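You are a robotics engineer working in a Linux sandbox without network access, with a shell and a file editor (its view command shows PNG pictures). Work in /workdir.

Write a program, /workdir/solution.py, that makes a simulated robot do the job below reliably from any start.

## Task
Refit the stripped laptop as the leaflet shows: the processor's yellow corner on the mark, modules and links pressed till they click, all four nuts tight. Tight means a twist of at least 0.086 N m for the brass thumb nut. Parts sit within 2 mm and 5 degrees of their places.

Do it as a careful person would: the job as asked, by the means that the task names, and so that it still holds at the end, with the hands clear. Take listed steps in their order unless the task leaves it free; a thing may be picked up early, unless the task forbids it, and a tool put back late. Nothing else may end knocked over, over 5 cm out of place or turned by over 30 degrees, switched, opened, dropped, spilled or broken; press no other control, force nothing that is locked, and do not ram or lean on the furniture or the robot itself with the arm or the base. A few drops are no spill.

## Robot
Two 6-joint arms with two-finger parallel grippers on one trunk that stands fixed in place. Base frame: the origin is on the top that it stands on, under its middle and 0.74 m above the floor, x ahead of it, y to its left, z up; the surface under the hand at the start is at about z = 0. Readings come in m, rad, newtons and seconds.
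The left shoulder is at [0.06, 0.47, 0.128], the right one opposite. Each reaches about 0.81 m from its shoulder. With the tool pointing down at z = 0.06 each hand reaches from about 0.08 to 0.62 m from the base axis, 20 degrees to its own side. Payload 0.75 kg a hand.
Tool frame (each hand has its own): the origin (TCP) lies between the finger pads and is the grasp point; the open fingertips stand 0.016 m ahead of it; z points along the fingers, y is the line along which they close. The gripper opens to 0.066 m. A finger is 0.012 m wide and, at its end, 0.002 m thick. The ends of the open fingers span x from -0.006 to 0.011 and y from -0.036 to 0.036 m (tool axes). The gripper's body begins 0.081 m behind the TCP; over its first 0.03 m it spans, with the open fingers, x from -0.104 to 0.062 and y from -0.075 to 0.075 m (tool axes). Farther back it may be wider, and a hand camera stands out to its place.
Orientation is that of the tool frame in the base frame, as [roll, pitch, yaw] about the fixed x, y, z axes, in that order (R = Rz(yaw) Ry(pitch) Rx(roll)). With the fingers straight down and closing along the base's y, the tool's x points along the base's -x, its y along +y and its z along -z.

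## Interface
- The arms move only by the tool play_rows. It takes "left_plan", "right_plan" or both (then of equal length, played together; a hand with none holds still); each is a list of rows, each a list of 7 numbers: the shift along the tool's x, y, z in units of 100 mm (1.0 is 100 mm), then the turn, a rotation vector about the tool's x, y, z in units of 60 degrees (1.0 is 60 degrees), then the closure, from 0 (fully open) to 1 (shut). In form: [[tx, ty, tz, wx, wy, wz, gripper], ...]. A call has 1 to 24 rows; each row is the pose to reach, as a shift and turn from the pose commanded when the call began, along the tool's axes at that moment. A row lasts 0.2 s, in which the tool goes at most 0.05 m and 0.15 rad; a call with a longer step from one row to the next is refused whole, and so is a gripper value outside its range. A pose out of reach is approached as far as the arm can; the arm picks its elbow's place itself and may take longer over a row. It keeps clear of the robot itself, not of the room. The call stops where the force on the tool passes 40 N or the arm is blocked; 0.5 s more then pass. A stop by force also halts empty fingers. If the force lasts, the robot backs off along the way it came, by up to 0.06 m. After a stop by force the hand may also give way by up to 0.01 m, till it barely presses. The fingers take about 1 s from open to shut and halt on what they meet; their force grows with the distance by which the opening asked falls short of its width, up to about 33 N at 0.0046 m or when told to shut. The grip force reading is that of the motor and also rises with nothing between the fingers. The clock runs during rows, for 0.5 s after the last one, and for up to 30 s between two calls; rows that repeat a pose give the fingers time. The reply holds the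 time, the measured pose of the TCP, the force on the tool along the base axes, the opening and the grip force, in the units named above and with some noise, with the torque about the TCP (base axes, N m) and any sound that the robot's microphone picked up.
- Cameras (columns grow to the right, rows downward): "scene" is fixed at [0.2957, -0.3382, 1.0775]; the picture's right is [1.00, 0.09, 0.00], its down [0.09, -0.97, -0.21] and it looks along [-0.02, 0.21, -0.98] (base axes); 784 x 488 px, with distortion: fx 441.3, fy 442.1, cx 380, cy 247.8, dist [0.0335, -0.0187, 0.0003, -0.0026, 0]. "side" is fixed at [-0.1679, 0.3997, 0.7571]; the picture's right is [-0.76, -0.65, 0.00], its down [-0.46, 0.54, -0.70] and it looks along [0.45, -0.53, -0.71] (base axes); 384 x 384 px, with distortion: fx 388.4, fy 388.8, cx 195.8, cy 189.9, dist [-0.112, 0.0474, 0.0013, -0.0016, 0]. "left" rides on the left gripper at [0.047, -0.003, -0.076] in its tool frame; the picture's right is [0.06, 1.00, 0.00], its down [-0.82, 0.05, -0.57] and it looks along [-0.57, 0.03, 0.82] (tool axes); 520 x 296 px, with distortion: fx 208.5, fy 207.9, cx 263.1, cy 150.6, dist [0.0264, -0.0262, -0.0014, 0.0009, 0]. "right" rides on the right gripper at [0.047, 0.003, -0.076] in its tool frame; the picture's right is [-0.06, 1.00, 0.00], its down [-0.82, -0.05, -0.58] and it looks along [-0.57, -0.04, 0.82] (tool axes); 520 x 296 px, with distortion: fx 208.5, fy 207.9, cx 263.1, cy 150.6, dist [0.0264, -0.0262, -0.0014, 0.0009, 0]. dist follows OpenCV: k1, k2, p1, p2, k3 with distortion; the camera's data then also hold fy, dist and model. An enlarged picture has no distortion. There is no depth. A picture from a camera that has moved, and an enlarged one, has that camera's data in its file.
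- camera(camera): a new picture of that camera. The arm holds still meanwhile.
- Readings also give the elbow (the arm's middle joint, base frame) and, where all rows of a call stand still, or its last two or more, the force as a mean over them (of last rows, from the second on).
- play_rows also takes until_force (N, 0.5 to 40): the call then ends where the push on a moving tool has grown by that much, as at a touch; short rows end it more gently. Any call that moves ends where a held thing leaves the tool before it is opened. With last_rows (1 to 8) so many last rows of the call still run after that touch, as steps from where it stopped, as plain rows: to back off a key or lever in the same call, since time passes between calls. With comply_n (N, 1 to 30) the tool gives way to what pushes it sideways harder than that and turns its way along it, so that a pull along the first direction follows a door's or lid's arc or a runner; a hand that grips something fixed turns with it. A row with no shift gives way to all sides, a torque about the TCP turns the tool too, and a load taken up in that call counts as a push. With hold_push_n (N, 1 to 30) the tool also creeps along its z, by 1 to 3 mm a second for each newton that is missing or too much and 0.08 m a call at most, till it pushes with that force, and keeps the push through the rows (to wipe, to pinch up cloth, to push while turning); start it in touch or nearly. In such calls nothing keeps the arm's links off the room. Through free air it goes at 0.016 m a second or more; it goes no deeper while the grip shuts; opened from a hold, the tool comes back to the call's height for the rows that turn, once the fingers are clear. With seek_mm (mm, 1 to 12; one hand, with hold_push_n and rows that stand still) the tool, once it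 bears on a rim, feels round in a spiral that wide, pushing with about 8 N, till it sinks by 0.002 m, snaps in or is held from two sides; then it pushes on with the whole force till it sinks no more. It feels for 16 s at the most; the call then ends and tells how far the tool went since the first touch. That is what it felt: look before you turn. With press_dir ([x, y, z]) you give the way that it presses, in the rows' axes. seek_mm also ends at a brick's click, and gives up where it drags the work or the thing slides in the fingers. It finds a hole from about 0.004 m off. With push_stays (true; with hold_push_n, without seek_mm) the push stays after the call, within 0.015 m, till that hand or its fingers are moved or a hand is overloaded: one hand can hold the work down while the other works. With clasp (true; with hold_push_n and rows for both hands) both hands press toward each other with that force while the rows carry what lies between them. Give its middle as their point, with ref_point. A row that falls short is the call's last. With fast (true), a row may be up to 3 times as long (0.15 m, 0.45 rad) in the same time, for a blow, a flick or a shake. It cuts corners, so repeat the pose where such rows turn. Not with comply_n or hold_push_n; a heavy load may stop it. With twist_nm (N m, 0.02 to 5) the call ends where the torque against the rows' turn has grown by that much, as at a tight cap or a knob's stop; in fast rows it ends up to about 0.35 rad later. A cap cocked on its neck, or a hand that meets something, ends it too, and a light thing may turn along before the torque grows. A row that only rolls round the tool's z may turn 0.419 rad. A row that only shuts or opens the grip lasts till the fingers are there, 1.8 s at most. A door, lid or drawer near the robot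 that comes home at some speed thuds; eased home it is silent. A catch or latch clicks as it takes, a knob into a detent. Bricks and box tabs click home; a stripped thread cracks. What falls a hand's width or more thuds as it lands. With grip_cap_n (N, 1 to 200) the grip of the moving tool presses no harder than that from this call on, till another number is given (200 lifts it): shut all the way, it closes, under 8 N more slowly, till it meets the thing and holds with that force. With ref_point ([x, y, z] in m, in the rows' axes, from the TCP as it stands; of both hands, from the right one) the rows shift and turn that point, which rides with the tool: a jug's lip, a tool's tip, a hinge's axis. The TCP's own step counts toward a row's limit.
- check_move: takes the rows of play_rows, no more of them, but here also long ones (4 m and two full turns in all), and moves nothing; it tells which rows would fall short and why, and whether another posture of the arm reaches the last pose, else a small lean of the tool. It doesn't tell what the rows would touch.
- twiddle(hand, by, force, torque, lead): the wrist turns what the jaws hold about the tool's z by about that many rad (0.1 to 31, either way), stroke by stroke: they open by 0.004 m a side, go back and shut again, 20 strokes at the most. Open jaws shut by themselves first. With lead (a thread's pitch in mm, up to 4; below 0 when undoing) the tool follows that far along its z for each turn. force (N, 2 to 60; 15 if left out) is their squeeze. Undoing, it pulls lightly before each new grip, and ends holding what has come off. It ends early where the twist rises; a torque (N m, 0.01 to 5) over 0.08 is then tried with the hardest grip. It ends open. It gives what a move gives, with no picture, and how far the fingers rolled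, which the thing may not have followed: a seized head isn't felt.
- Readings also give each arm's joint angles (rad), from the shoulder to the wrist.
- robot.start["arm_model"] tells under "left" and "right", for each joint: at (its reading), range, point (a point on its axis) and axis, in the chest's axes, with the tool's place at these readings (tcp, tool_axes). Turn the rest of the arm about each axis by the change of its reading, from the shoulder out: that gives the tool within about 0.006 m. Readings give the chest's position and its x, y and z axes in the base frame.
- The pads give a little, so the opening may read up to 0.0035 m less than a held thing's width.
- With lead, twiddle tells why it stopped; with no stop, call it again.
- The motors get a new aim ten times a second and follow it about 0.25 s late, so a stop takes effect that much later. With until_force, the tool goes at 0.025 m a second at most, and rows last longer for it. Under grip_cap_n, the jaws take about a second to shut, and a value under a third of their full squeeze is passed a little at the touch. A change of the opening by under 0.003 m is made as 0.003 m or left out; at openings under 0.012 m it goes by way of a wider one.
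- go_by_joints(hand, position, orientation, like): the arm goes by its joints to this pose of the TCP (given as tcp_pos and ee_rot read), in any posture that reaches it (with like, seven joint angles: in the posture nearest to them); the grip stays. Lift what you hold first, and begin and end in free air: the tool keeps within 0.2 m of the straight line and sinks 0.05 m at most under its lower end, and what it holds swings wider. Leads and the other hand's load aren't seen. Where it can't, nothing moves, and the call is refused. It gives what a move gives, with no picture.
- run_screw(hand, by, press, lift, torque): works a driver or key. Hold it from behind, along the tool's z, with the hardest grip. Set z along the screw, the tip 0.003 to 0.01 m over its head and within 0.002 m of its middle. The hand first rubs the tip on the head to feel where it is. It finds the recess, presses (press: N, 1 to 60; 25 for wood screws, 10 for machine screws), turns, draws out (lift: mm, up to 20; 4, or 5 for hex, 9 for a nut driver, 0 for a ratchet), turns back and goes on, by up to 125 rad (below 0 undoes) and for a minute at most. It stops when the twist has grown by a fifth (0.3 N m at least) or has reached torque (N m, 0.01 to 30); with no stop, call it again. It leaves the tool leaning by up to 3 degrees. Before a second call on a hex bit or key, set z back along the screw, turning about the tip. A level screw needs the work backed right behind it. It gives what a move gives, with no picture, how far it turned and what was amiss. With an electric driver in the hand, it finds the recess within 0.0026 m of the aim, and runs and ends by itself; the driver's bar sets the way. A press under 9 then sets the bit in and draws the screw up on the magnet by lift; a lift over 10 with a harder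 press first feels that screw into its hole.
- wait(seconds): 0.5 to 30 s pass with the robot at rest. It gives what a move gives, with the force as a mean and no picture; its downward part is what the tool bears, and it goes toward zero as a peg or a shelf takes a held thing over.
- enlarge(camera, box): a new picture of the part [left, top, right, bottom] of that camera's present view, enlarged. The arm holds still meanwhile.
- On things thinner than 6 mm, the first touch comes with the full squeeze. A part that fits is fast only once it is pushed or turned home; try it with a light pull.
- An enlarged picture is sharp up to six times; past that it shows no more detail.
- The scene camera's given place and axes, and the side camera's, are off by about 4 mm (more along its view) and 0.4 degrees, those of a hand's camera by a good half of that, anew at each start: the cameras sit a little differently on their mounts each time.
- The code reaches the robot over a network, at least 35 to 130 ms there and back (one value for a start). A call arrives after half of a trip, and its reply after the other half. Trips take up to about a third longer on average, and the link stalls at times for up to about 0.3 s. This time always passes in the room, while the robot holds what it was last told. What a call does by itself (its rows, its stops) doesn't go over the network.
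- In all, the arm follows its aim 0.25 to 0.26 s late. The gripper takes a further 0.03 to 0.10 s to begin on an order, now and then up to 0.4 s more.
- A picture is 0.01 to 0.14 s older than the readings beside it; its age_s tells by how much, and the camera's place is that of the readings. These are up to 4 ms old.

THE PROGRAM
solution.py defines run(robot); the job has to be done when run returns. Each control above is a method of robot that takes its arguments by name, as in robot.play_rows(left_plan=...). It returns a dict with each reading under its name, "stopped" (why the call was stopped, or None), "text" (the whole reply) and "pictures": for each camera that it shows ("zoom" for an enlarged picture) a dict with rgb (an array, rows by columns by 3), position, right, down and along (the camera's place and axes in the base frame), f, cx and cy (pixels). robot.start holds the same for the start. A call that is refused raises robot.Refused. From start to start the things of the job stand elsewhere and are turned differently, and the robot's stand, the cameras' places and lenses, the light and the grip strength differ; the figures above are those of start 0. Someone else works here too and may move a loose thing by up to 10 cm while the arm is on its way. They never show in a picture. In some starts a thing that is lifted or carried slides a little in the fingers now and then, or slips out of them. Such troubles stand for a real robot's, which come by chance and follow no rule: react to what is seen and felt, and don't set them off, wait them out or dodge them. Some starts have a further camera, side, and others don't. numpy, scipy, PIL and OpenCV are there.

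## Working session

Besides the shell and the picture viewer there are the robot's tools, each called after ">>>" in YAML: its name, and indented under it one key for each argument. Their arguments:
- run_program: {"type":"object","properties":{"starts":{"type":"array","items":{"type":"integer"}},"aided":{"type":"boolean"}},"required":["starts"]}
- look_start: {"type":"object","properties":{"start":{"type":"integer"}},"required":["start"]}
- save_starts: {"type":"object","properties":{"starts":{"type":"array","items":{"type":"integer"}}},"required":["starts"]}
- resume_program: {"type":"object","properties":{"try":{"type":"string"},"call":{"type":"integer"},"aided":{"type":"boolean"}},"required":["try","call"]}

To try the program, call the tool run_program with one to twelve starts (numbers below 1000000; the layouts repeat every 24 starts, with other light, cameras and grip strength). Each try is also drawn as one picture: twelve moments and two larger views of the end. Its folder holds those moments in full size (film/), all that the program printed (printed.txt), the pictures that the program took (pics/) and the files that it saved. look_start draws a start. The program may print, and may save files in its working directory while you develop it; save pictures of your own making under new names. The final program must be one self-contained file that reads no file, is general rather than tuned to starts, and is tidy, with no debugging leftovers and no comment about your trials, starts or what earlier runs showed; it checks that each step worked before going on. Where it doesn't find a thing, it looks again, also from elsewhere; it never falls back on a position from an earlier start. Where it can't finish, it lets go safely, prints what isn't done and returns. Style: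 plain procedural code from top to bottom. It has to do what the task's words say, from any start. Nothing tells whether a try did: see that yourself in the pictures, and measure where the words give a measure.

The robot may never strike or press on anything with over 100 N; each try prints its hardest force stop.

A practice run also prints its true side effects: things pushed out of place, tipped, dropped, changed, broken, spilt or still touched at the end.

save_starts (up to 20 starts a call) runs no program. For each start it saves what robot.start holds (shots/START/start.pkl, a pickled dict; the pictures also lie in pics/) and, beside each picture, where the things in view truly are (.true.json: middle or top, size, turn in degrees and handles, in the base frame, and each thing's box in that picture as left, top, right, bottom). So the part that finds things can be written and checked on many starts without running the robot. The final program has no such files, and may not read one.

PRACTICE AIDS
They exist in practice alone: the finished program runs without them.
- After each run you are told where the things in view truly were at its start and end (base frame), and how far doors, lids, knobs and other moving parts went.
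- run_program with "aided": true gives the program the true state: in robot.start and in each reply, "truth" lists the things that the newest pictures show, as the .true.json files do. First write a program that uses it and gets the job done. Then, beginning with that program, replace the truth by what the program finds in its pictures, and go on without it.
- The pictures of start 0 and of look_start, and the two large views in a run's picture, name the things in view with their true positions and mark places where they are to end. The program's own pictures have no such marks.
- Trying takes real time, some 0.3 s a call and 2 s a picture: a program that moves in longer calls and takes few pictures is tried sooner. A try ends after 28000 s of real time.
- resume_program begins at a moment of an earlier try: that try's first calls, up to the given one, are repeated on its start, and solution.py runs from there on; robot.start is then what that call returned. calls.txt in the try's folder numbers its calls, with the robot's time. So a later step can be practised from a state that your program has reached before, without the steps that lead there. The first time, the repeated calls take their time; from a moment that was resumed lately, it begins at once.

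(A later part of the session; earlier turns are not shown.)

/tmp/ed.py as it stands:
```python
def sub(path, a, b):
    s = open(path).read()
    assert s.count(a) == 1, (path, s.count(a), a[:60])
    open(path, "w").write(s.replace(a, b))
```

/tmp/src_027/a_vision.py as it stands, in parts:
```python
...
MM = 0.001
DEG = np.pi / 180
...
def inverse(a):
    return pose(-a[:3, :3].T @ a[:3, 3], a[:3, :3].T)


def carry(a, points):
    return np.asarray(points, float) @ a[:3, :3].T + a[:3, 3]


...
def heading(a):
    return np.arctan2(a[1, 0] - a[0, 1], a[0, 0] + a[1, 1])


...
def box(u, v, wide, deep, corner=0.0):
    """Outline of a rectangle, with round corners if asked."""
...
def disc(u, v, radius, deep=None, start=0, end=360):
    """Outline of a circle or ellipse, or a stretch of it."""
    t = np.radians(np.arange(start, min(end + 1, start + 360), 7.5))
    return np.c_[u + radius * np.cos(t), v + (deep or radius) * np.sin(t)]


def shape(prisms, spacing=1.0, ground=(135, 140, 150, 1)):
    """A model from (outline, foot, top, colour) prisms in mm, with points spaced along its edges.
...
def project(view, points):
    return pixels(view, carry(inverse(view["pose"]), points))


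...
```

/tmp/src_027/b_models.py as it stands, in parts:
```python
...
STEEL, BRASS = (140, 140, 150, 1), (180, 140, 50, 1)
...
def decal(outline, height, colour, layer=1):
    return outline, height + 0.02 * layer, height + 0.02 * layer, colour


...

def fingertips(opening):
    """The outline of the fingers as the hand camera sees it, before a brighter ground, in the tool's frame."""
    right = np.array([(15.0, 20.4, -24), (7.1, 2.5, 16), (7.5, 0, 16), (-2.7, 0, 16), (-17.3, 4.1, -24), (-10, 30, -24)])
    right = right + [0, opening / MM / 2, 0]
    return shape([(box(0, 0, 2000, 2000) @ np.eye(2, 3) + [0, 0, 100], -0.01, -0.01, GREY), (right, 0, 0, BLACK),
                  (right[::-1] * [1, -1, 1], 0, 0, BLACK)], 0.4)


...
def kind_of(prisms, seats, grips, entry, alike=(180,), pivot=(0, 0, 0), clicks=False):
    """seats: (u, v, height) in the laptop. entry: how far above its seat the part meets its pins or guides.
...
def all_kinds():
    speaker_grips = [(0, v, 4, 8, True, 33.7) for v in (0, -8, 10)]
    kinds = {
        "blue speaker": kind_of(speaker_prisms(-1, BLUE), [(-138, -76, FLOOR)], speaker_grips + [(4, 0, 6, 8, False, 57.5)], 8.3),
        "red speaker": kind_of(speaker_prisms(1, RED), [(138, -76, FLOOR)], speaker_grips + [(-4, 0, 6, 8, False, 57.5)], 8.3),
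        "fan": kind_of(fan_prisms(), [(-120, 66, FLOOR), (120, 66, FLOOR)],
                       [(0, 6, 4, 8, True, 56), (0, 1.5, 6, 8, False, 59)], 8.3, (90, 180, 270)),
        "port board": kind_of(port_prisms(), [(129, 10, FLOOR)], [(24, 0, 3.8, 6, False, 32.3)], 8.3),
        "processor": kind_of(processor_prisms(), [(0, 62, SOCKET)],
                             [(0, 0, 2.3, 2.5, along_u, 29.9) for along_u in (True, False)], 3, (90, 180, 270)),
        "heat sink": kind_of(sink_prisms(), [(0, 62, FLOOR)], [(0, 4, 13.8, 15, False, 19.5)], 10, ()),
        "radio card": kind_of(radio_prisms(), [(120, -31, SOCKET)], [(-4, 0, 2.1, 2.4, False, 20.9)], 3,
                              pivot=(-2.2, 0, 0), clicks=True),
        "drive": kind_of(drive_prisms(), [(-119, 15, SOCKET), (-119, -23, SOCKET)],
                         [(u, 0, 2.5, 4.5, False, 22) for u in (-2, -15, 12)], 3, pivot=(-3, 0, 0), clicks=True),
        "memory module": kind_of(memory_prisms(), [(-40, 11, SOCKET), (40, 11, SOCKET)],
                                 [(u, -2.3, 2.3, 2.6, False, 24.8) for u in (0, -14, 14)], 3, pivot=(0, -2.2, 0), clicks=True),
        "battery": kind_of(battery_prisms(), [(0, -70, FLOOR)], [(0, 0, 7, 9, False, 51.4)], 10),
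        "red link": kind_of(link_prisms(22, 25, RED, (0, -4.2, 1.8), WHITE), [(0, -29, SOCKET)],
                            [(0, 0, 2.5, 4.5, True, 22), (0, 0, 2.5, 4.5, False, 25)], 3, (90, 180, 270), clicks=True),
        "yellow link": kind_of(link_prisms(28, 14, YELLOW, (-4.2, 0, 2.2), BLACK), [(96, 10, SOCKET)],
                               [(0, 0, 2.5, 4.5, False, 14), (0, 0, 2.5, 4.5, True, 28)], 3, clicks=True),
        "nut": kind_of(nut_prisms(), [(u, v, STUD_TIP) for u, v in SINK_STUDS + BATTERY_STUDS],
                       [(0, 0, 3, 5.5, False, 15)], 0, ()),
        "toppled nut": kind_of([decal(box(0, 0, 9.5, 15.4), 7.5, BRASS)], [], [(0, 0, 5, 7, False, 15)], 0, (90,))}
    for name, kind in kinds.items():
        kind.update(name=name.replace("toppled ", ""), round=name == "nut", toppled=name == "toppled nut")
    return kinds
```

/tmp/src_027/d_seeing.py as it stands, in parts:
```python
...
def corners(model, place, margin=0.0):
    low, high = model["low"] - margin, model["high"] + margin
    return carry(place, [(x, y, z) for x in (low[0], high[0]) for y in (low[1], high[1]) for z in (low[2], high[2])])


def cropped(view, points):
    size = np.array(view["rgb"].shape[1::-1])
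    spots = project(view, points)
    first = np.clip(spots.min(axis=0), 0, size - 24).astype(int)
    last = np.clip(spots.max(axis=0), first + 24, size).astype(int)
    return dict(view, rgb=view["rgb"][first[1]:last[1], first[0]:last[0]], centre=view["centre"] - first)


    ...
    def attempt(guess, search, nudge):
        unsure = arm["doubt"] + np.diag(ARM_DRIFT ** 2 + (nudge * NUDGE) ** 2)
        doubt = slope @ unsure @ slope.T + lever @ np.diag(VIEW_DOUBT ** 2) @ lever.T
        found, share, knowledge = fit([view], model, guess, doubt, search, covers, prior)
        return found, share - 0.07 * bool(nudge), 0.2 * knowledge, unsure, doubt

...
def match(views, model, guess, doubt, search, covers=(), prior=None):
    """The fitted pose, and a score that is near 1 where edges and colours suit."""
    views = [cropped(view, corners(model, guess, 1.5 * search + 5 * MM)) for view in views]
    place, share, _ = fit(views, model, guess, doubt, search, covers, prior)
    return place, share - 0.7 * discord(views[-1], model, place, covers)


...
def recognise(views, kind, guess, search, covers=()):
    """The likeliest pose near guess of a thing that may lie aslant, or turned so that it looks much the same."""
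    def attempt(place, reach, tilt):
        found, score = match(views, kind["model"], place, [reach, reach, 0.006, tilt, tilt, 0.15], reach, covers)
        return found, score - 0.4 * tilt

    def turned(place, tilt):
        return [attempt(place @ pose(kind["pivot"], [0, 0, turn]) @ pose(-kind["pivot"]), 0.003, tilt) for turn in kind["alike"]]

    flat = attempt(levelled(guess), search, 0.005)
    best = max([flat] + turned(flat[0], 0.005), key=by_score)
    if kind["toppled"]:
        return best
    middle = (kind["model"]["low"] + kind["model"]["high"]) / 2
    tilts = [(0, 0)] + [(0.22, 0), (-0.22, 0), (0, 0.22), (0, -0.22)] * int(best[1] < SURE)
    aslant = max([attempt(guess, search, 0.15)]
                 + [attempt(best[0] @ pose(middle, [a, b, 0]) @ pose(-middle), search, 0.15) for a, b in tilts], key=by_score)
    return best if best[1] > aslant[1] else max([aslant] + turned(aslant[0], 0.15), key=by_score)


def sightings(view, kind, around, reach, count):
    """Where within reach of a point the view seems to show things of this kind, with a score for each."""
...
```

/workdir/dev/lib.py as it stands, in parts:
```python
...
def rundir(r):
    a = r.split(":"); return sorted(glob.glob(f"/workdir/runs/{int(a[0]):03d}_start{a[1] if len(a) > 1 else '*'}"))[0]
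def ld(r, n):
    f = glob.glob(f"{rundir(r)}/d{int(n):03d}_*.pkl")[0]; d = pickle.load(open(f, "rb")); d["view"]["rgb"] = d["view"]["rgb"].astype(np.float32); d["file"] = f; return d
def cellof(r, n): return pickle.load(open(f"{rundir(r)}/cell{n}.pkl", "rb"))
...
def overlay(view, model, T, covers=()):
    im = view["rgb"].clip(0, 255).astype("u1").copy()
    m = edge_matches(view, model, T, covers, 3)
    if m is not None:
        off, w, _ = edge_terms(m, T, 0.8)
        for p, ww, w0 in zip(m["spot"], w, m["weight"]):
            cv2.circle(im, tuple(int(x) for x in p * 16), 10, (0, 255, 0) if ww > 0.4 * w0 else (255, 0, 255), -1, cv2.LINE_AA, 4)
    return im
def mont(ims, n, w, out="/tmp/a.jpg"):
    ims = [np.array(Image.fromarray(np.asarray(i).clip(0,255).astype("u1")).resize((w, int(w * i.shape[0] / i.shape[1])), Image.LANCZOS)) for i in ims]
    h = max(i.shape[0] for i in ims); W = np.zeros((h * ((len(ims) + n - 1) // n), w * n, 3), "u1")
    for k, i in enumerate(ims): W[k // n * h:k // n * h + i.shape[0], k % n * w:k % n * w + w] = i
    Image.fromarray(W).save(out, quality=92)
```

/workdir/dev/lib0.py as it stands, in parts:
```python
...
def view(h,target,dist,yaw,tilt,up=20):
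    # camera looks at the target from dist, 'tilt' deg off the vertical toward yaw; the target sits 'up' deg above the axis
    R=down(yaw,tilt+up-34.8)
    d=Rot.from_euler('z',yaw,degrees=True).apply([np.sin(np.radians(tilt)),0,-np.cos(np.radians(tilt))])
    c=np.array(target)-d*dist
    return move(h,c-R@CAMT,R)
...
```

```bash
cd /workdir && F='opening|learn|park|match other|steer|stroke|push '; grep -v -E "$F" runs/027_start28/log.txt | awk '$1>=940 && $1<=1075' | cut -c1-200; echo ......; grep -v -E "$F" runs/027_start35/log.txt | awk '$1>=1095 && $1<=1500' | cut -c1-200 | head -70
```

```text
 940   1224    recognise drive [240.2 168.3 15.8 h0.0 t0.1] s0.60 d [ 0.3 -1.8  5.4][-0.1 -0.   0.1] d129_rdrive
 940   1224   spot -> True
 943   1224   plan drive [240.2 168.3 15.8 h0.0 t0.1] right lean 28 cost 0.5 final True open 38 hold [ 4.   0.  17.9] goal [-119.0 15.0 22.6 h0.0 t0.0] 0s
 944   1226    travel None off [ 2.9 -0.8  1.5] rot [-0.5 -0.3 -0.2] F [0.3 0.4 1.4]
 945   1226    match drive [240.2 168.2 15.1 h0.1 t0.3] s0.79 d [ 0.  -0.1 -0.7][-0.1  0.2  0. ] d130_drive
 954   1234     lower 1 off [-0.1 -0.4  0.1] rot [ 0.1  0.  -0.1] F [1.  0.2 2.4]
 955   1235    grip -> True
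 956   1237     REPLY play_rows stopped in row 6 (right hand): the held thing left the tool; the commanded pose is now the measured one {'stopped in row 6 (right hand)': 'the held thing left the tool;
 956   1237   take -> False
 959   1237   plan drive [355.1 170.5 9.4 h-0.1 t0.1] right lean 28 cost 0.5 final True open 38 hold [ 4.   0.  17.9] goal [-119.0 15.0 22.6 h0.0 t0.0] 0s
 963   1246    travel None off [ 2.8 -0.2  0.6] rot [-0.3  0.   0.1] F [-3.3  1.2  1. ]
 965   1248    recognise drive [355.0 168.2 15.7 h0.0 t0.1] s0.63 d [-0.1 -2.2  6.3][-0.2 -0.   0.1] d131_rdrive
 965   1248   spot -> True
 968   1248   plan drive [355.0 168.2 15.7 h0.0 t0.1] right lean 28 cost 0.5 final True open 38 hold [ 4.   0.  17.9] goal [-119.0 15.0 22.6 h0.0 t0.0] 0s
 969   1250    travel None off [1.4 0.4 1.7] rot [-0.3  0.3 -0.2] F [0.6 0.4 1.4]
 970   1250    match drive [355.1 168.3 15.0 h0.0 t0.3] s0.80 d [ 0.1  0.1 -0.6][-0.1  0.3 -0. ] d132_drive
 980   1259     lower 1 off [-0.6 -1.  -0.7] rot [-0.  -0.2  0.4] F [-1.5  0.   1.2]
 981   1261    grip -> True
 982   1262   take -> True
 983   1265      REPLY play_rows stopped in row 6 (right hand): the held thing left the tool; the commanded pose is now the measured one {'stopped in row 6 (right hand)': 'the held thing left the tool
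 983   1265    travel stopped in row 6 (right hand): the held thing left the tool; the commanded pose is now the measured one off [ 159.4 -266.7   16.3] rot [-0.  -4.6 -0.3] F [-0.6 -0.1 -0.6]
 983   1265   put -> False
 996   1271   survey 1s d135_survey
 996   1271       drive [241.2 171.3 10.4 h-3.1 t0.2]
 999   1271   plan drive [241.2 171.3 10.4 h-3.1 t0.2] right lean -20 cost 1.0 final True open 38 hold [-2.6  0.  22.1] goal [-119.0 15.0 22.6 h0.0 t0.0] 0s
1001   1278    travel None off [1.9 1.1 0.3] rot [ 0.3 -0.  -0. ] F [-4.5 -1.4 -0.4]
1003   1280    recognise drive [241.4 169.1 15.2 h-3.0 t0.1] s0.89 d [ 0.2 -2.2  4.8][-0.1 -0.   0.1] d136_rdrive
1003   1280   spot -> True
1005   1280   plan drive [241.4 169.1 15.2 h-3.0 t0.1] right lean -20 cost 0.4 final True open 38 hold [-2.6  0.  20.1] goal [-119.0 15.0 22.6 h0.0 t0.0] 0s
1006   1283    travel None off [ 2.3 -0.4  0.5] rot [ 0.4  0.  -0.4] F [ 0.8 -0.7  1.7]
1007   1283    match drive [241.4 169.1 15.0 h-3.0 t0.1] s0.87 d [ 0.1  0.  -0.2][ 0.  0. -0.] d137_drive
1016   1290     lower 1 off [ 0.5 -0.8  0.8] rot [ 0.3  0.  -0. ] F [0.4 0.9 2.4]
1017   1292    grip -> True
1018   1294   take -> True
1020   1297    travel None off [3.2 3.4 9. ] rot [ 0.8 -1.1 -0.4] F [-3.  -5.4 -0.1]
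1022   1297    match drive [-122.5 17.3 50.9 h-0.0 t1.3] s0.77 d [-0.1 -0.  -0.1][-0.2 -0.  -0.1] d139_drive
1034   1307    lower 3 off [1.1 0.1 0.8] rot [-0.  -0.1  0.2] F [ 1.3 -2.4  5.1]
1034   1307   put -> True
1040   1313    match drive [-118.2 14.5 25.0 h0.2 t0.8] s0.91 d [ 0.8 -0.5  2.4][ 0.3 -0.8  0.2] d141_drive
1040   1313    match drive [-118.2 14.5 25.0 h0.2 t0.8] s0.91 d [ 0.9 -1.6  1.6][ 0.3 -0.8  0.4] d142_drive
1040   1313   inspect -> [0.9 2.4 0.2 0.8]
1042   1316   travel None off [0.5 0.8 2.1] rot [ 0.3 -0.1 -0.1] F [2.9 6.3 0.7]
1053   1324   lower 4 off [0.9 1.7 0.7] rot [ 0.3 -0.6  0.1] F [-0.2  0.6  7.6]
1054   1326   travel None off [ 1.4 -0.4  0.6] rot [ 0.3 -0.1  0.2] F [ 0.6  1.6 -2.8]
1064   1333   lower 3 off [0.4 0.8 0.9] rot [-0.  -0.1  0.1] F [-0.6 -1.   5.3]
1069   1338     REPLY play_rows None {'heard': 'snap'}
1074   1343    match drive [-117.9 14.9 23.7 h0.6 t0.9] s0.91 d [ 1.1 -0.1  1.1][ 0.3 -0.8  0.6] d146_drive
1074   1343    match drive [-117.9 14.9 23.7 h0.6 t0.9] s0.91 d [ 0.2  0.4 -1.3][ 0.  -0.1  0.4] d147_drive
1074   1343   inspect -> [1.1 1.1 0.6 0.9]
1074   1343   settle True None
1074   1343  RESULT drive 0 True [-117.9 14.9 23.7 h0.6 t0.9] 
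1074   1343  ===== drive 1
......
1095   1381    travel None off [ 0.7 -0.5  2.1] rot [-0.  -0.1  0.2] F [-0.1 -1.1  2.1]
1096   1381    match memorymodule [-331.4 25.2 14.7 h0.2 t0.1] s0.83 d [ 0.2  0.1 -0.4][-0.1 -0.1  0.1] d154_memorymodule
1106   1389     lower 1 off [-0.4  0.4 -0.3] rot [ 0.1 -0.  -0.2] F [-0.4  0.3  0.5]
1107   1391    grip -> True
1108   1392   take -> True
1109   1394      REPLY play_rows stopped in row 4 (left hand): the held thing left the tool; the commanded pose is now the measured one {'stopped in row 4 (left hand)': 'the held thing left the tool; 
1109   1394    travel stopped in row 4 (left hand): the held thing left the tool; the commanded pose is now the measured one off [ 32.6 138.4  11.3] rot [ 0.   0.1 -0.2] F [-0.6 -0.4  0.1]
1109   1394   put -> False
1111   1394   plan memory module [-329.5 87.0 18.8 h-0.0 t0.2] left lean 0 cost 0.1 final True open 41 hold [ 2.4 -2.3 18.3] goal [-40.0 11.0 22.6 h0.0 t0.0] 0s
1115   1403    travel None off [ 0.5 -1.  -0.2] rot [-0.1 -0.   0.3] F [1.7 0.2 0.5]
1117   1405    recognise memorymodule [-331.5 86.9 15.1 h0.2 t0.1] s0.85 d [-2.  -0.1 -3.7][-0.2 -0.1  0.2] d155_rmemorymodule
1117   1405   spot -> True
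1118   1405   plan memory module [-331.5 86.9 15.1 h0.2 t0.1] left lean 0 cost 0.1 final True open 41 hold [ 2.4 -2.3 18.3] goal [-40.0 11.0 22.6 h0.0 t0.0] 0s
1119   1408    travel None off [ 0.5 -0.1  2.5] rot [-0.3 -0.1  0.3] F [ 0.3 -0.9  1.5]
1120   1408    match memorymodule [-331.5 87.2 14.6 h0.2 t0.1] s0.83 d [-0.   0.4 -0.4][-0.1 -0.1  0.1] d156_memorymodule
1130   1416     lower 1 off [-0.4  0.3 -1.5] rot [0.1 0.1 0.1] F [-0.9  0.1  0.3]
1131   1418    grip -> True
1132   1419   take -> True
1134   1422    travel None off [-0.  -0.3  1.1] rot [-0.1 -0.1 -0.1] F [-0.6 -0.5  2.2]
1136   1422    match memorymodule [-39.5 10.2 42.4 h-0.4 t0.8] s0.78 d [-0.7  0.2  0.1][-0.8 -0.  -0.4] d158_memorymodule
1144   1429    lower 3 off [1.4 0.6 1.2] rot [-0.2 -0.4 -0.2] F [-2.   2.3  6.7]
1144   1429   put -> True
1150   1435    match memorymodule [-40.2 11.2 23.8 h0.2 t1.1] s0.83 d [-0.2  0.2  1.2][ 1.1 -0.1  0.2] d160_memorymodule
1150   1435    match memorymodule [-40.2 11.2 23.8 h0.2 t1.1] s0.83 d [ 0.5 -1.2  0.1][0.9 0.4 0. ] d161_memorymodule
1150   1435   inspect -> [0.3 1.2 0.2 1.1]
1152   1439   travel None off [-0.4 -0.3  2.4] rot [-0.5 -0.   0.1] F [-0.3 -0.9  1.3]
1160   1445   lower 1 off [ 1.2 -0.1  0.6] rot [-0.2 -0.1 -0.2] F [ 0.8 -1.3  5.7]
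1163   1448     REPLY play_rows None {'heard': 'snap'}
1168   1453    match memorymodule [-39.9 11.2 22.5 h0.2 t1.1] s0.84 d [ 0.1  0.2 -0.1][ 1.1 -0.2  0.2] d164_memorymodule
1168   1453    match memorymodule [-39.9 11.2 22.5 h0.2 t1.2] s0.85 d [ 0.3  0.  -1.3][ 0.1 -0.1 -0.1] d165_memorymodule
1168   1453   inspect -> [ 0.3 -0.1  0.2  1.2]
1168   1453   settle True None
1168   1453  RESULT memory module 0 True [-39.9 11.2 22.5 h0.2 t1.2] 
1168   1453  ===== memory module 1
1181   1460   survey 2s d168_survey
1181   1460       memorymodule [-265.3 37.4 17.7 h0.5 t0.1]
1185   1460   plan memory module [-265.3 37.4 17.7 h0.5 t0.1] left lean 28 cost 0.7 final True open 41 hold [-6.  -2.3 17.7] goal [40.0 11.0 22.6 h0.0 t0.0] 0s
1187   1468    travel None off [-0.2 -2.4  1.3] rot [0.1 0.  0.2] F [-3.2  1.   0.3]
1189   1470    recognise memorymodule [-266.7 40.3 8.0 h0.4 t0.1] s0.85 d [-1.3  2.9 -9.7][-0.1 -0.  -0.1] d169_rmemorymodule
1189   1470   spot -> True
1192   1470   plan memory module [-266.7 40.3 8.0 h0.4 t0.1] left lean 28 cost 0.5 final True open 41 hold [-6.  -2.3 17.7] goal [40.0 11.0 22.6 h0.0 t0.0] 0s
1193   1472    travel None off [ 1.8 -1.7  1.8] rot [ 0.6 -0.2  0.6] F [0.4 0.  1.2]
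1194   1472    match memorymodule [-266.5 40.4 8.0 h0.4 t0.5] s0.81 d [ 0.2  0.2 -0. ][-0.4 -0.2  0. ] d170_memorymodule
1205   1482     lower 2 off [ 0.4 -0.7 -0.5] rot [-0.1  0.   0.1] F [-0.4  0.6  2.4]
1206   1484    grip -> True
1207   1485   take -> True
1209   1488    travel None off [-0.4 -0.2  0.3] rot [ 0.4  0.  -0.5] F [-1.1  1.7  1. ]
1211   1488    match memorymodule [39.7 10.1 40.9 h2.0 t0.8] s0.77 d [ 0.2 -0.  -0.3][0.7 0.2 1.4] d172_memorymodule
1222   1498    lower 5 off [ 0.9 -1.2  1.1] rot [0.2 0.3 0.6] F [-2.8  6.7  9.8]
1222   1498   put -> True
1228   1504    match memorymodule [39.9 11.5 23.4 h-0.8 t1.5] s0.78 d [-0.1  0.5  0.8][ 1.5 -0.2 -0.8] d174_memorymodule
1228   1504    match memorymodule [39.9 11.5 23.3 h-0.8 t1.7] s0.78 d [-1.4 -0.5 -0.4][ 1.2  0.2 -0.4] d175_memorymodule
1228   1504   inspect -> [0.5 0.7 0.8 1.7]
1233   1516   travel None off [0.8 0.9 0.2] rot [-0.1  0.1 -0.1] F [ 0.6 -0.1  1.3]
1241   1522   lower 2 off [-0.4  0.1  1.2] rot [ 0.1 -0.  -0. ] F [1.1 0.1 7.3]
1244   1525     REPLY play_rows None {'heard': 'snap'}
1249   1529    match memorymodule [39.9 11.0 23.1 h-0.6 t0.4] s0.78 d [-0.1  0.   0.5][ 0.4 -0.1 -0.6] d178_memorymodule
1249   1529    match memorymodule [39.9 11.0 23.1 h-0.6 t0.4] s0.78 d [ 0.  -0.4 -0.2][-1.3  0.1  0.3] d179_memorymodule
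1249   1529   inspect -> [0.1 0.5 0.6 0.4]
1249   1529   settle True None
1249   1529  RESULT memory module 1 True [39.9 11.0 23.1 h-0.6 t0.4] 
1249   1529  ===== battery 0
1251   1529   plan battery [-339.1 232.7 10.1 h73.8 t4.3] left lean -10 cost 0.4 final True open 66 hold [ 1.6  0.  24.1] goal [0.0 -70.0 17.0 h0.0 t0.0] 0s
1255   1538    travel None off [ 0.  -1.7  0.5] rot [ 0.1  0.2 -0.1] F [-2.9  0.5  0.4]
1257   1539    recognise battery [-341.9 234.7 6.1 h74.0 t4.0] s0.82 d [ 1.4  3.4 -3.9][ 0.2 -0.2  0.2] d180_rbattery
1257   1539   spot -> True
1259   1539   plan battery [-341.9 234.7 6.1 h74.0 t4.0] left lean -10 cost 0.3 final True open 66 hold [ 1.6  0.  24.1] goal [0.0 -70.0 17.0 h0.0 t0.0] 0s
1260   1542    travel None off [ 2.5 -0.3  3.2] rot [ 0.3 -0.3 -0.1] F [ 0.1 -0.9  2.2]
1261   1542    match battery [-341.8 235.0 5.7 h74.0 t3.9] s0.89 d [ 0.3 -0.1 -0.3][ 0.1 -0.1  0. ] d181_battery
1272   1551     lower 2 off [-1.4 -0.9 -0.9] rot [ 0.1  0.1 -0.1] F [0.8 0.1 1.8]
```

```bash
cd /workdir && cat /tmp/ed.py; cp -r src /tmp/src_pre028 2>/dev/null; cat > /tmp/p1.py <<'EOF'
exec(open("/tmp/ed.py").read())
sub("src/b_models.py", '''def fingertips(opening):''', '''def lying_nut(view, place):
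    """A nut on its side as this view shows it: its silhouette, and its nearer face with the hole."""
    near = 1 if carry(inverse(place), view["pose"][:3, 3])[0] > 0 else -1
    far, face, hole = [np.c_[np.full(48, u * near), disc(0, 7.3, radius)][::near]
                       for u, radius in ((-4.5, 7.5), (4.5, 7.5), (4.5, 2.3))]
    rims = np.r_[far, face]
    hull = cv2.convexHull(project(view, carry(place, rims * MM)).astype(np.float32), clockwise=True, returnPoints=False)
    return shape([decal(rims[hull[:, 0]], 0, BRASS), decal(face, 0, BRASS, 2), decal(hole, 0, (50, 45, 35, 1), 3)], 0.6)


def fingertips(opening):''')
sub("src/b_models.py", '''kind_of([decal(box(0, 0, 9.5, 15.4), 7.5, BRASS)], [], [(0, 0, 5, 7, False, 15)], 0, (90,))}''',
 '''kind_of([(box(0, 0, 9, 14), 3, 12, BRASS)], [],
                               [(u, 0, 4.5, 6, False, 15) for u in (0, -2, 2)] + [(0, 0, 6, 11, True, 9)], 0, (45, 90, 135))}
    kinds["toppled nut"]["model"]["as seen"] = lying_nut''')
sub("src/d_seeing.py", '''    views = [cropped(view, corners(model, guess, 1.5 * search + 5 * MM)) for view in views]
''', '''    views = [cropped(view, corners(model, guess, 1.5 * search + 5 * MM)) for view in views]
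    model = model["as seen"](views[-1], guess) if "as seen" in model else model
''')
sub("src/d_seeing.py", '''    if kind["toppled"]:
        return best
''', '''    if kind["toppled"]:
        return max([best, attempt(best[0], 0.003, 0.005)], key=by_score)
''')
EOF
python /tmp/p1.py; cat > dev/t66.py <<'EOF'
exec(open("/workdir/dev/lib.py").read())
K=all_kinds(); ims=[]
for a in sys.argv[1:]:
    r,n=a.rsplit(":",1); d=ld(r,n); v=d["view"]; cell=cellof(r,sorted(int(f.split("cell")[1][:-4]) for f in glob.glob(rundir(r)+"/cell*.pkl"))[0]); L=inverse(cell["laptop"])
    out=[]
    for k in ("nut","toppled nut"):
        kind=K[k]; f=max([recognise([v],kind,d["guess"],0.012),*sightings(v,kind,d["guess"][:3,3],0.02,1)],key=by_score); out.append(f)
    T=out[1][0]; p=L@T
    print(a,f"up {out[0][1]:.2f} top {out[1][1]:.2f}",p[:3,3]/MM,f"h{heading(p)/DEG:.0f}", "old",(L@d["T"])[:3,3]/MM)
    c=carry(T,[[x,y,z] for x in(-.014,.014) for y in (-.014,.014) for z in (0,.016)]); cv=cropped(v,c)
    im=overlay(cv,lying_nut(cv,T),T); ims.append(im)
mont(ims,5,300)
EOF
python dev/t66.py 27:26:105 27:26:106 27:26:211 27:26:212 27:26:215 27:46:86 27:46:87 27:46:89 27:46:92 27:46:129 27:46:130 27:46:132 27:35:221 27:46:93 27:46:100
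```

```text
def sub(path, a, b):
    s = open(path).read()
    assert s.count(a) == 1, (path, s.count(a), a[:60])
    open(path, "w").write(s.replace(a, b))
27:26:105 up 0.15 top 0.65 [-252.6 -128.2    0.1] h88 old [-252.4 -126.1    0.3]
27:26:106 up 0.02 top 0.52 [-252.6 -128.    -0.2] h88 old [-252.5 -124.5    0.6]
27:26:211 up 0.11 top 0.67 [-253.1 -128.8   -0.2] h88 old [-252.9 -127.1    1. ]
27:26:212 up 0.03 top 0.49 [-252.9 -128.7    0.2] h88 old [-252.9 -125.9    0.6]
27:26:215 up 0.03 top 0.49 [-252.9 -128.9    0.1] h88 old [-252.9 -126.4    0.7]
27:46:86 up 0.12 top 0.65 [ 200.7 -126.9   -0.1] h89 old [ 200.7 -125.     0.9]
27:46:87 up 0.01 top 0.53 [ 200.4 -127.3    0.4] h89 old [ 200.4 -125.7    1.3]
27:46:89 up 0.01 top 0.75 [ 64.6 -70.3  34.5] h90 old [ 64.6 -72.5  35.4]
27:46:92 up 0.26 top 0.71 [ 64.6 -68.1  17. ] h89 old [ 64.4 -76.3  14.2]
27:46:129 up 0.19 top 0.50 [ 62.1 -65.4  21.8] h-84 old [ 62.8 -66.3  26. ]
27:46:130 up -0.04 top 0.78 [ 60.8 -66.8  17.3] h94 old [ 70.7 -64.6  36.3]
27:46:132 up 0.10 top 0.46 [ 63.1 -67.3  29.9] h94 old [ 70.8 -65.4  36.5]
27:35:221 up -0.03 top 0.13 [ 22.7 -24.2   3.9] h-68 old [ 21.  -23.6  -4.4]
27:46:93 up 0.70 top 0.24 [-234.5  -17.     6.7] h-169 old [-233.1  -17.4    9.2]
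27:46:100 up 0.64 top 0.12 [ -0.2 -69.5  16.1] h-84 old [ -0.4 -68.   17.1]
```

View /tmp/a.jpg

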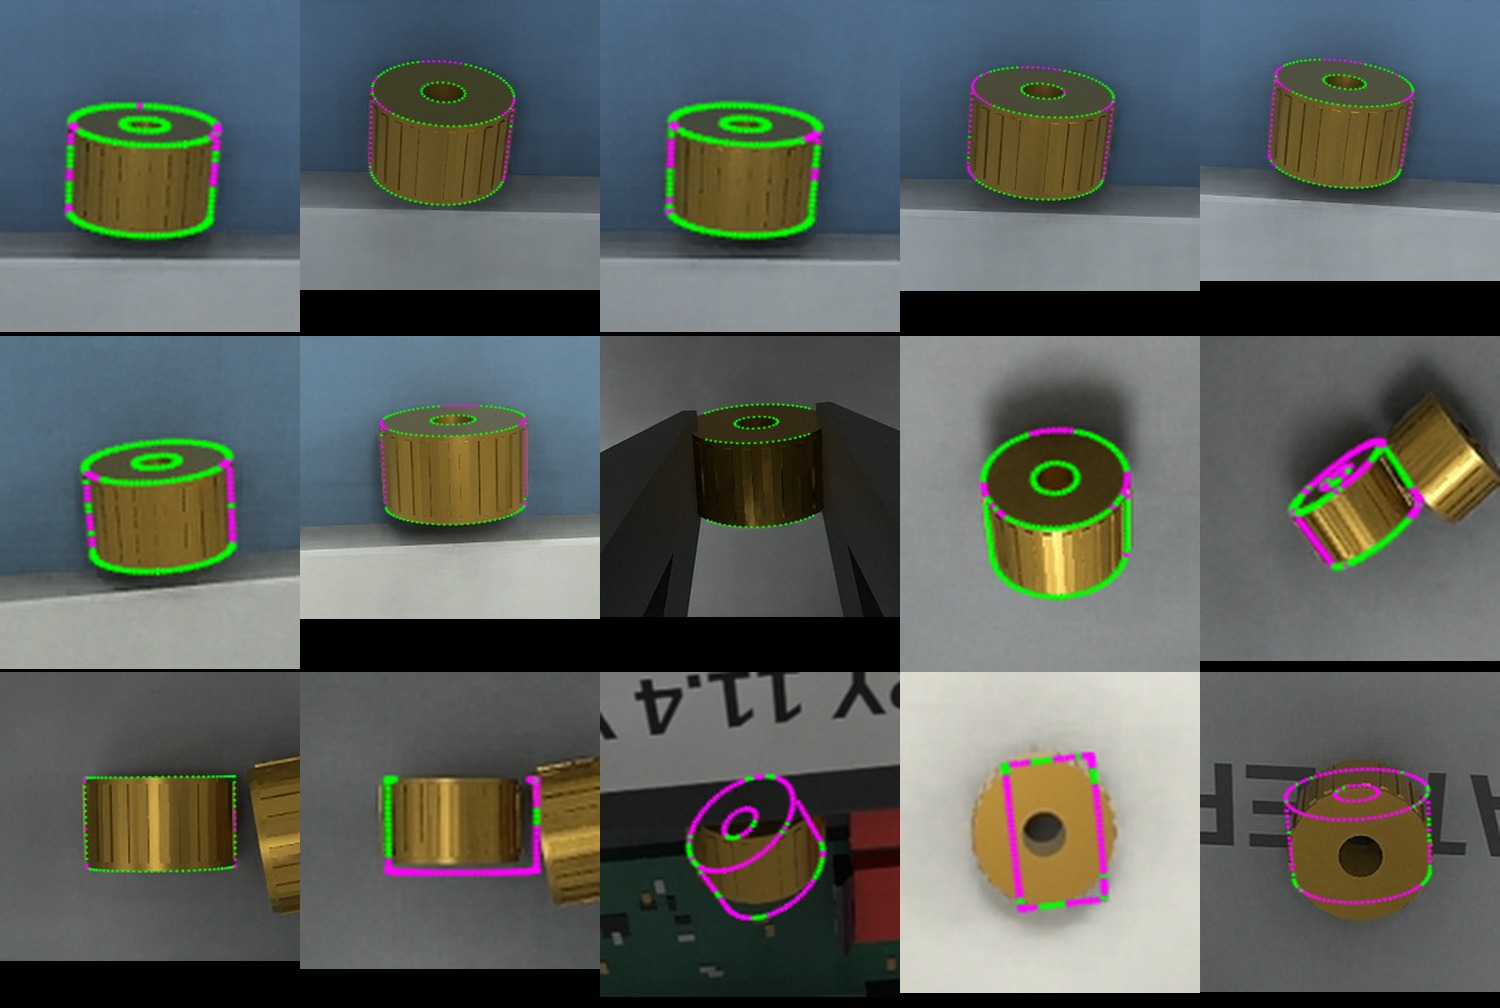

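```bash
cd /workdir && for r in 7.6 7.7 7.8; do sed -i "s/for u, radius in ((-4.5, [0-9.]*), (4.5, [0-9.]*), (4.5, 2.3))/for u, radius in ((-4.5, $r), (4.5, $r), (4.5, 2.3))/" src/b_models.py; echo r $r; python dev/t66.py 27:26:105 27:26:106 27:26:212 27:46:87 27:46:89 27:46:92 27:46:130 | cut -c1-70; done; grep -v -E 'opening|learn|park|match other|steer|stroke|push ' runs/027_start35/log.txt | awk '$1>=1370' | cut -c1-170 | grep -v "travel None" | head -60
```

```text
r 7.6
27:26:105 up 0.15 top 0.66 [-252.6 -127.9   -0.8] h88 old [-252.4 -126
27:26:106 up 0.02 top 0.48 [-252.6 -127.7   -0.8] h88 old [-252.5 -124
27:26:212 up 0.03 top 0.48 [-252.9 -128.4   -0.3] h88 old [-252.9 -125
27:46:87 up 0.01 top 0.49 [ 200.3 -127.3    0.4] h89 old [ 200.4 -125.
27:46:89 up 0.01 top 0.75 [ 64.6 -70.4  34.3] h-90 old [ 64.6 -72.5  3
27:46:92 up 0.26 top 0.72 [ 64.6 -68.9  15.9] h89 old [ 64.4 -76.3  14
27:46:130 up -0.04 top 0.78 [ 60.7 -66.8  16.5] h94 old [ 70.7 -64.6  
r 7.7
27:26:105 up 0.15 top 0.64 [-252.6 -127.7   -1.3] h88 old [-252.4 -126
27:26:106 up 0.02 top 0.45 [-252.6 -127.3   -1.4] h88 old [-252.5 -124
27:26:212 up 0.03 top 0.45 [-253.  -128.3   -0.6] h88 old [-252.9 -125
27:46:87 up 0.01 top 0.48 [ 200.4 -127.3    0.5] h89 old [ 200.4 -125.
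27:46:89 up 0.01 top 0.75 [ 64.6 -70.5  33.9] h90 old [ 64.6 -72.5  35
27:46:92 up 0.26 top 0.72 [ 64.6 -69.8  14.9] h89 old [ 64.4 -76.3  14
27:46:130 up -0.04 top 0.42 [ 62.3 -66.6  18. ] h95 old [ 70.7 -64.6  
r 7.8
27:26:105 up 0.15 top 0.61 [-252.6 -127.5   -2.2] h88 old [-252.4 -126
27:26:106 up 0.02 top 0.38 [-252.7 -127.    -2. ] h88 old [-252.5 -124
27:26:212 up 0.03 top 0.44 [-253.1 -128.    -1.2] h88 old [-252.9 -125
27:46:87 up 0.01 top 0.50 [ 200.4 -127.1   -0.2] h89 old [ 200.4 -125.
27:46:89 up 0.01 top 0.73 [ 64.6 -70.6  33.8] h-90 old [ 64.6 -72.5  3
27:46:92 up 0.26 top 0.67 [ 64.6 -70.6  13.9] h89 old [ 64.4 -76.3  14
27:46:130 up -0.04 top 0.38 [ 62.2 -66.1  25.6] h95 old [ 70.7 -64.6  
1372   1653    recognise nut [65.5 -67.1 30.8 h63.9 t0.0] s0.73 d [ 1.7 -0.2  0. ][ 0. -0.  4.] d198_rnut
1372   1653    recognise topplednut [61.2 -67.8 39.0 h155.4 t0.0] s0.31 d [-1.1  3.2  8.2][-0.  -0.  95.5] d199_rtopplednut
1372   1653   spot -> True
1373   1653   plan nut [65.5 -67.1 30.8 h63.9 t0.0] right lean 0 cost 0.0 final True open 31 hold [ 2.1 -1.2 19. ] goal [101.0 -70.0 36.6 h60.0 t0.0] 1s
1375   1656    match nut [65.6 -67.3 30.3 h64.0 t0.0] s0.61 d [-0.1 -0.2 -0.5][0.  0.  0.1] d200_nut
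1384   1664     lower 1 off [-0.6 -0.3  0.1] rot [ 0.1  0.1 -0.3] F [0.  0.7 2. ]
1385   1666    grip -> True
1386   1668   take -> True
1391   1678     match nut [103.6 -70.1 53.5 h-18.1 t0.6] s0.59 d [-0.8  0.4 -0.3][-0.3 -0.  -0. ] d202_nut
1401   1687       REPLY play_rows stopped in row 1 (right hand): the held thing left the tool; the commanded pose is now the measured one {'stopped in row 1 (right hand)'
1401   1687     lower 4 off [-0.9  0.4 -3.9] rot [-0.1  0.3 -0.1] F [-0.2  0.2  3.7]
1401   1687    put -> False
1401   1687   thread_on -> False
1401   1687   put_back -> None
1402   1687   plan nut [-236.2 -252.6 9.8 h92.8 t0.0] left lean 28 cost 3.2 final False open 31 hold [ 5.8  1.6 18.4] goal [0.0 -70.0 30.0 h120.0 t0.0] 7s
1409   1710    recognise nut [-238.2 -252.6 1.6 h93.9 t2.3] s0.69 d [ 0.1  2.  -8.2][0.  2.3 1. ] d203_rnut
1409   1710    recognise topplednut [-237.8 -252.8 -3.7 h-169.4 t0.0] s0.18 d [ -0.2   1.6 -13.5][ 0.  -0.  97.7] d204_rtopplednut
1409   1710   spot -> True
1410   1710   plan nut [-238.2 -252.6 1.6 h93.9 t2.3] left lean 28 cost 3.0 final False open 31 hold [ 5.8  1.6 18.4] goal [65.0 -70.0 30.0 h140.0 t0.0] 9s
1412   1721    match nut [-238.1 -253.0 2.7 h93.9 t2.3] s0.52 d [-0.4 -0.1  1.1][-0. -0.  0.] d205_nut
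1421   1729     lower 1 off [-0.6 -0.3  0.4] rot [-0.1  0.3  0.1] F [-0.5 -0.1  0.7]
1422   1731    grip -> True
1423   1732   take -> True
1427   1736    match nut [63.8 -70.1 45.7 h140.0 t0.6] s0.46 d [ 0.1 -0.  -0.2][-0.1 -0.1  0.1] d207_nut
1427   1736    match nut [64.0 -70.3 43.8 h141.5 t1.0] s0.53 d [-0.2 -0.  -2.1][-0.3  1.2  1.6] d208_nut
1439   1746    lower 2 off [-0.9 -1.   2.8] rot [-0.   0.5  0.1] F [-0.9  2.6  5.5]
1439   1746   put -> True
1443   1750    REPLY check_move None {'right hand would fall short': 'row 5, 8, 9, 10 (row 5: the arm would meet the other arm; short by 0.023 m and 0.0 rad; no clear pos
1443   1750   plan nut [66.0 -70.9 32.8 h139.9 t0.0] right lean 0 cost 0.2 final True open 31 hold [ 1.7 -1.7 19. ] goal [101.0 -70.0 36.6 h80.0 t0.0] 1s
1449   1763    recognise nut [65.6 -70.5 30.3 h140.1 t0.0] s0.75 d [ 0.6  0.  -2.5][-0.   0.   0.1] d209_rnut
1449   1763    recognise topplednut [67.0 -73.5 34.4 h135.4 t0.0] s0.33 d [-2.5  1.4  1.6][-0.   0.  -4.5] d210_rtopplednut
1449   1763   spot -> True
1450   1763   plan nut [65.6 -70.5 30.3 h140.1 t0.0] right lean 0 cost 0.0 final True open 31 hold [ 1.7 -1.7 19. ] goal [101.0 -70.0 36.6 h80.0 t0.0] 1s
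1452   1766    match nut [65.6 -70.5 30.0 h139.8 t0.1] s0.61 d [-0.1 -0.  -0.3][ 0.   0.1 -0.2] d211_nut
1461   1774     lower 1 off [-0.2 -0.6  0.6] rot [-0.1 -0.  -0.1] F [0.9 1.4 2.1]
1462   1776    grip -> True
1463   1777   take -> True
1468   1786     match nut [102.9 -70.1 53.1 h-2.4 t0.3] s0.60 d [-0.2  0.1 -0.3][-0.2  0.1 -0. ] d213_nut
1475   1793     lower 2 off [ 0.3 -0.1 -1. ] rot [-0.1  0.2 -0.1] F [-0.6 -0.2  8.1]
1475   1793    put -> True
1484   1809    withstands_pull -> True
1484   1809   thread_on -> True
1497   1830      lower 1 off [ 0.3 -0.8 -0.2] rot [-0.1 -0.4  0. ] F [ 0.2 -0.3  1.8]
1498   1831     grip -> True
1498   1831    grip_anew -> True
1511   1860      lower 1 off [ 0.6 -0.4 -0.6] rot [-0.2  0.1  0.2] F [0.6 0.2 1.5]
1512   1862     grip -> True
1512   1862    grip_anew -> True
1526   1895      lower 1 off [ 0.2 -0.2 -1.2] rot [ 0.  -0.   0.1] F [-0.3 -1.   0.8]
1527   1896     grip -> True
1527   1896    grip_anew -> True
1540   1927      lower 1 off [ 0.7 -0.2  0.4] rot [ 0.1 -0.   0.1] F [0.1 0.8 2. ]
1541   1928     grip -> True
1541   1928    grip_anew -> True
1553   1957      lower 1 off [ 0.2 -0.4  0.8] rot [-0.1 -0.   0.3] F [0.1 1.4 2.4]
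1554   1958     grip -> True
1554   1958    grip_anew -> True
1567   1989      lower 1 off [0.5 0.9 0.7] rot [0.2 0.1 0.2] F [0.3 0.6 2.4]
1568   1991     grip -> True
1568   1991    grip_anew -> True
```

```bash
cd /workdir && sed -i "s/for u, radius in ((-4.5, [0-9.]*), (4.5, [0-9.]*), (4.5, 2.3))/for u, radius in ((-4.5, 7.5), (4.5, 7.5), (4.5, 2.3))/" src/b_models.py; awk '$1>=1386 && $1<=1402' runs/027_start35/log.txt | cut -c1-220; awk '$1>=1392 && $1<=1402' runs/027_start35/fine.txt | cut -c1-110; echo; awk '$1>=1950 && $1<=1968' runs/027_start46/log.txt | cut -c1-200;  awk '$1>=1958 && $1<=1968' runs/027_start46/fine.txt | cut -c1-110; echo; awk '$1>=1915 && $1<=1935' runs/027_start32/log.txt | cut -c1-200;  awk '$1>=1925 && $1<=1935' runs/027_start32/fine.txt | cut -c1-110
```

```text
1386   1668   take -> True
1389   1678     travel None off [-0.5 -1.5  0.8] rot [-0.  -0.2 -0.3] F [-0.1  1.7 -1.7]
1390   1678     learn right True share 0.71 tip moved [ 0.1 -0.2  0.1][-0.  0. -0.] d201_learn
1391   1678     match nut [103.6 -70.1 53.5 h-18.1 t0.6] s0.59 d [-0.8  0.4 -0.3][-0.3 -0.  -0. ] d202_nut
1397   1684     steer True 6 off [-0.4 -0.1  0.7] rot [-0.1  0.2 -0.1] F [0.2 1.2 1.9]
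1401   1687       REPLY play_rows stopped in row 1 (right hand): the held thing left the tool; the commanded pose is now the measured one {'stopped in row 1 (right hand)': 'the held thing left the tool; the commanded pos
1401   1687     lower 4 off [-0.9  0.4 -3.9] rot [-0.1  0.3 -0.1] F [-0.2  0.2  3.7]
1401   1687    put -> False
1401   1687   thread_on -> False
1401   1687   put_back -> None
1402   1687   plan nut [-236.2 -252.6 9.8 h92.8 t0.0] left lean 28 cost 3.2 final False open 31 hold [ 5.8  1.6 18.4] goal [0.0 -70.0 30.0 h120.0 t0.0] 7s
1392 steer r 1 off [ 0.8 -0.1 13.4] rot [-0.   0.   0.1] F [ 1.5  1.9 -1.3] dcmd [  8.3  -1.5   2.1 -10.7  -7.
1393 steer r 1 off [ 0.5  0.7 11.6] rot [ 0.1  0.2 -0.3] F [0.6 0.1 2.5] dcmd [ 1.8 19.7  5.3  0.8 -8.4 -0.5] 
1394 steer r 1 off [-0.1  0.4  7.1] rot [-0.1 -0.2  0.2] F [ 1.  -0.2  1.5] dcmd [ 0.2  5.5  4.9  0.1 -7.5  3.
1395 steer r 1 off [-0.6  0.2  5.6] rot [-0.1 -0.2  0.2] F [0.3 0.  1.4] dcmd [-0.6  2.6  5.2  0.5 -9.2 -2.7] 
1396 steer r 1 off [0.2 0.6 3.3] rot [-0.2  0.1 -0. ] F [1.6 1.1 1.8] dcmd [ -1.    4.1   5.1   0.5 -10.7  -3.
1397 steer r 1 off [-0.4 -0.1  0.7] rot [-0.1  0.2 -0.1] F [0.2 1.2 1.9] dcmd [-1.3  4.4  5.3  2.3 -9.5 -2.3] 
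1398 lower r 1 off [-0.4 -0.   1.3] rot [-0.1  0.2 -0.1] F [-0.1  1.2  2.5] dcmd [-1.2  5.7  1.8  1.7 -6.1 -1.
1399 lower r 1 off [-1.1  1.  -1. ] rot [-0.   0.2 -0.1] F [-0.1  1.2  1.9] dcmd [ 0.   4.5  3.5  0.  -8.   0.
1400 lower r 1 off [-1.2  0.8 -3.2] rot [-0.   0.3 -0.1] F [0.5 1.3 1.7] dcmd [ 0.   4.5  3.5  0.  -8.   0. ] 
1401 lower r 1 off [-0.9  0.4 -3.9] rot [-0.1  0.3 -0.1] F [-0.2  0.2  3.7] dcmd [ 0.   4.6  3.4  0.  -8.   0.

1951   2148    steer True 7 off [0.2 0.7 1.5] rot [-0.1 -0.3 -0.1] F [-0.1  1.4 -1. ]
1954   2151    lower 3 off [ 0.6  0.8 11. ] rot [ 0.2 -0.5  0.3] F [-1.3 -2.7  7.3]
1955   2152    travel None off [-0.5 -1.3 -3.6] rot [-0.3  0.7  0. ] F [ 1.1  1.1 -6.4]
1956   2152    learn right True share 0.72 tip moved [0.1 0.1 0.1][-0.  0. -0.] d317_learn
1957   2152    match battery [1.2 -71.2 40.4 h0.0 t3.1] s0.76 d [ 0.4 -0.   0.3][-0.1 -2.5  0. ] d318_battery
1961   2156    steer True 4 off [ 1.  -0.4 -0.1] rot [-0.1 -0.   0.4] F [1.5 0.9 2. ]
1963   2157    lower 2 off [ 1.1  0.1 10.8] rot [-0.1  0.   0.3] F [-0.1 -2.3  8.7]
1964   2158    travel None off [-0.1 -0.5 -3.9] rot [-0.3  0.4 -0.2] F [-0.7  0.6 -6. ]
1965   2158    learn right True share 0.69 tip moved [-0.1 -0.1 -0.1][ 0. -0. -0.] d319_learn
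1966   2158    match battery [-1.6 -70.6 43.5 h0.4 t0.4] s-0.16 d [-0.1 -0.3 -0.1][ 0.1 -0.5  0.4] d320_battery
1966   2158    match battery [-0.9 -73.5 46.5 h2.2 t5.9] s-0.04 d [ 0.6 -3.2  2.9][ 5.4 -2.3  2.2] d321_battery
1967   2160      REPLY play_rows stopped in row 1 (right hand): the held thing left the tool; the commanded pose is now the measured one {'stopped in row 1 (right hand)': 'the held thing left the tool
1958 steer r 1 off [ 1.  -0.3  8. ] rot [-0.   0.6 -0.1] F [ 4.   5.7 -3.6] dcmd [-13.4 -19.7  59.5  30.4 -72.
1959 steer r 1 off [0.5 0.9 4.3] rot [-0.3 -0.1 -0.1] F [ 0.5 -0.1 -0.4] dcmd [  0.5  32.9   8.1   5.9 -16.1  
1960 steer r 1 off [ 1.  -0.1  2.6] rot [-0.2  0.1  0.4] F [ 1.3  0.5 -0.7] dcmd [ 1.8  0.7  6.1 -4.  -7.2  5.
1961 steer r 1 off [ 1.  -0.4 -0.1] rot [-0.1 -0.   0.4] F [1.5 0.9 2. ] dcmd [  1.7   2.6   5.8  -1.1 -10.1  
1962 lower r 1 off [ 1.1 -0.1 11.3] rot [-0.1 -0.   0.4] F [-0.9  0.2  2.5] dcmd [ 1.4  3.5  3.7 -0.6 -7.6 -2.
1963 lower r 1 off [ 1.1  0.1 10.8] rot [-0.1  0.   0.3] F [-0.1 -2.3  8.7] dcmd [-0.   3.8  3.2  0.6 -7.  -1.
1967 steer r 1 off [ 0.6  1.9 14. ] rot [-0.  -0.1 -0.1] F [ 0.   2.2 -1.9] dcmd [  0.7   0.9  20.4  -2.4 -14.
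1968 steer r 1 off [0.2 1.  9.4] rot [-0.   0.1 -0.1] F [0.  1.5 1.5] dcmd [ -0.   11.6  18.3  -0.8 -12.4  -2.

1925   2272    steer True 12 off [0.9 0.1 1.1] rot [ 0.1 -0.   0.1] F [0.9 0.3 3.7]
1926   2272    lower 1 off [0.8 0.1 7. ] rot [ 0.1 -0.   0.1] F [ 0.   0.5 11. ]
1927   2274    travel None off [ 1.  -0.9  1.4] rot [0.  0.1 0.1] F [ 0.6  0.1 -3.6]
1928   2274    learn right True share 0.79 tip moved [-0.1 -0.1 -0.1][ 0. -0.  0.] d302_learn
1929   2274    match memorymodule [-40.0 12.7 44.1 h-0.3 t0.9] s0.71 d [ 0.1 -0.   0.1][-0.  -1.  -0.1] d303_memorymodule
1934   2279      REPLY play_rows stopped in row 1 (right hand): the held thing left the tool; the commanded pose is now the measured one {'stopped in row 1 (right hand)': 'the held thing left the tool
1934   2279    steer False 5 off [-0.1 -1.   4.4] rot [ 0.   0.2 -0.2] F [-0.2  0.7  1.9]
1925 steer r 1 off [0.9 0.1 1.1] rot [ 0.1 -0.   0.1] F [0.9 0.3 3.7] dcmd [ 0.2  2.5  5.7  0.8 -9.8  0.4] dq 
1926 lower r 1 off [0.8 0.1 7. ] rot [ 0.1 -0.   0.1] F [ 0.   0.5 11. ] dcmd [ 0.3  2.6  4.1  0.7 -6.   0.1] 
1930 steer r 1 off [-0.   0.6 16.1] rot [ 0.2 -0.1 -0.2] F [ 3.8  6.1 -0.7] dcmd [ -0.2 -12.5  29.9   7.2 -27.
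1931 steer r 1 off [-1.3  1.4 15. ] rot [-0.1 -0.3  0.1] F [0.4 0.5 1. ] dcmd [-1.3 30.4  1.9  1.5 -3.1  6.4] 
1932 steer r 1 off [-1.4  1.3 11.2] rot [-0.2 -0.2  0. ] F [-0.2  0.5  1.4] dcmd [-1.2  4.9  4.8 -3.  -6.9 -0.
1933 steer r 1 off [-1.7  0.6  8.1] rot [-0.2 -0.1  0. ] F [0.5 1.9 1.6] dcmd [-0.7  2.9  5.2 -2.6 -7.4  0.5] 
1934 steer r 1 off [-0.1 -1.   4.4] rot [ 0.   0.2 -0.2] F [-0.2  0.7  1.9] dcmd [-0.7  3.4  3.6 -2.3 -7.1  0.
1935 lower r 1 off [-1.  -2.1 10.8] rot [-0.1  0.7 -0.1] F [-1.3 -1.7  0.4] dcmd [-2.3  9.5 -7.1  0.1 15.9  0.
```

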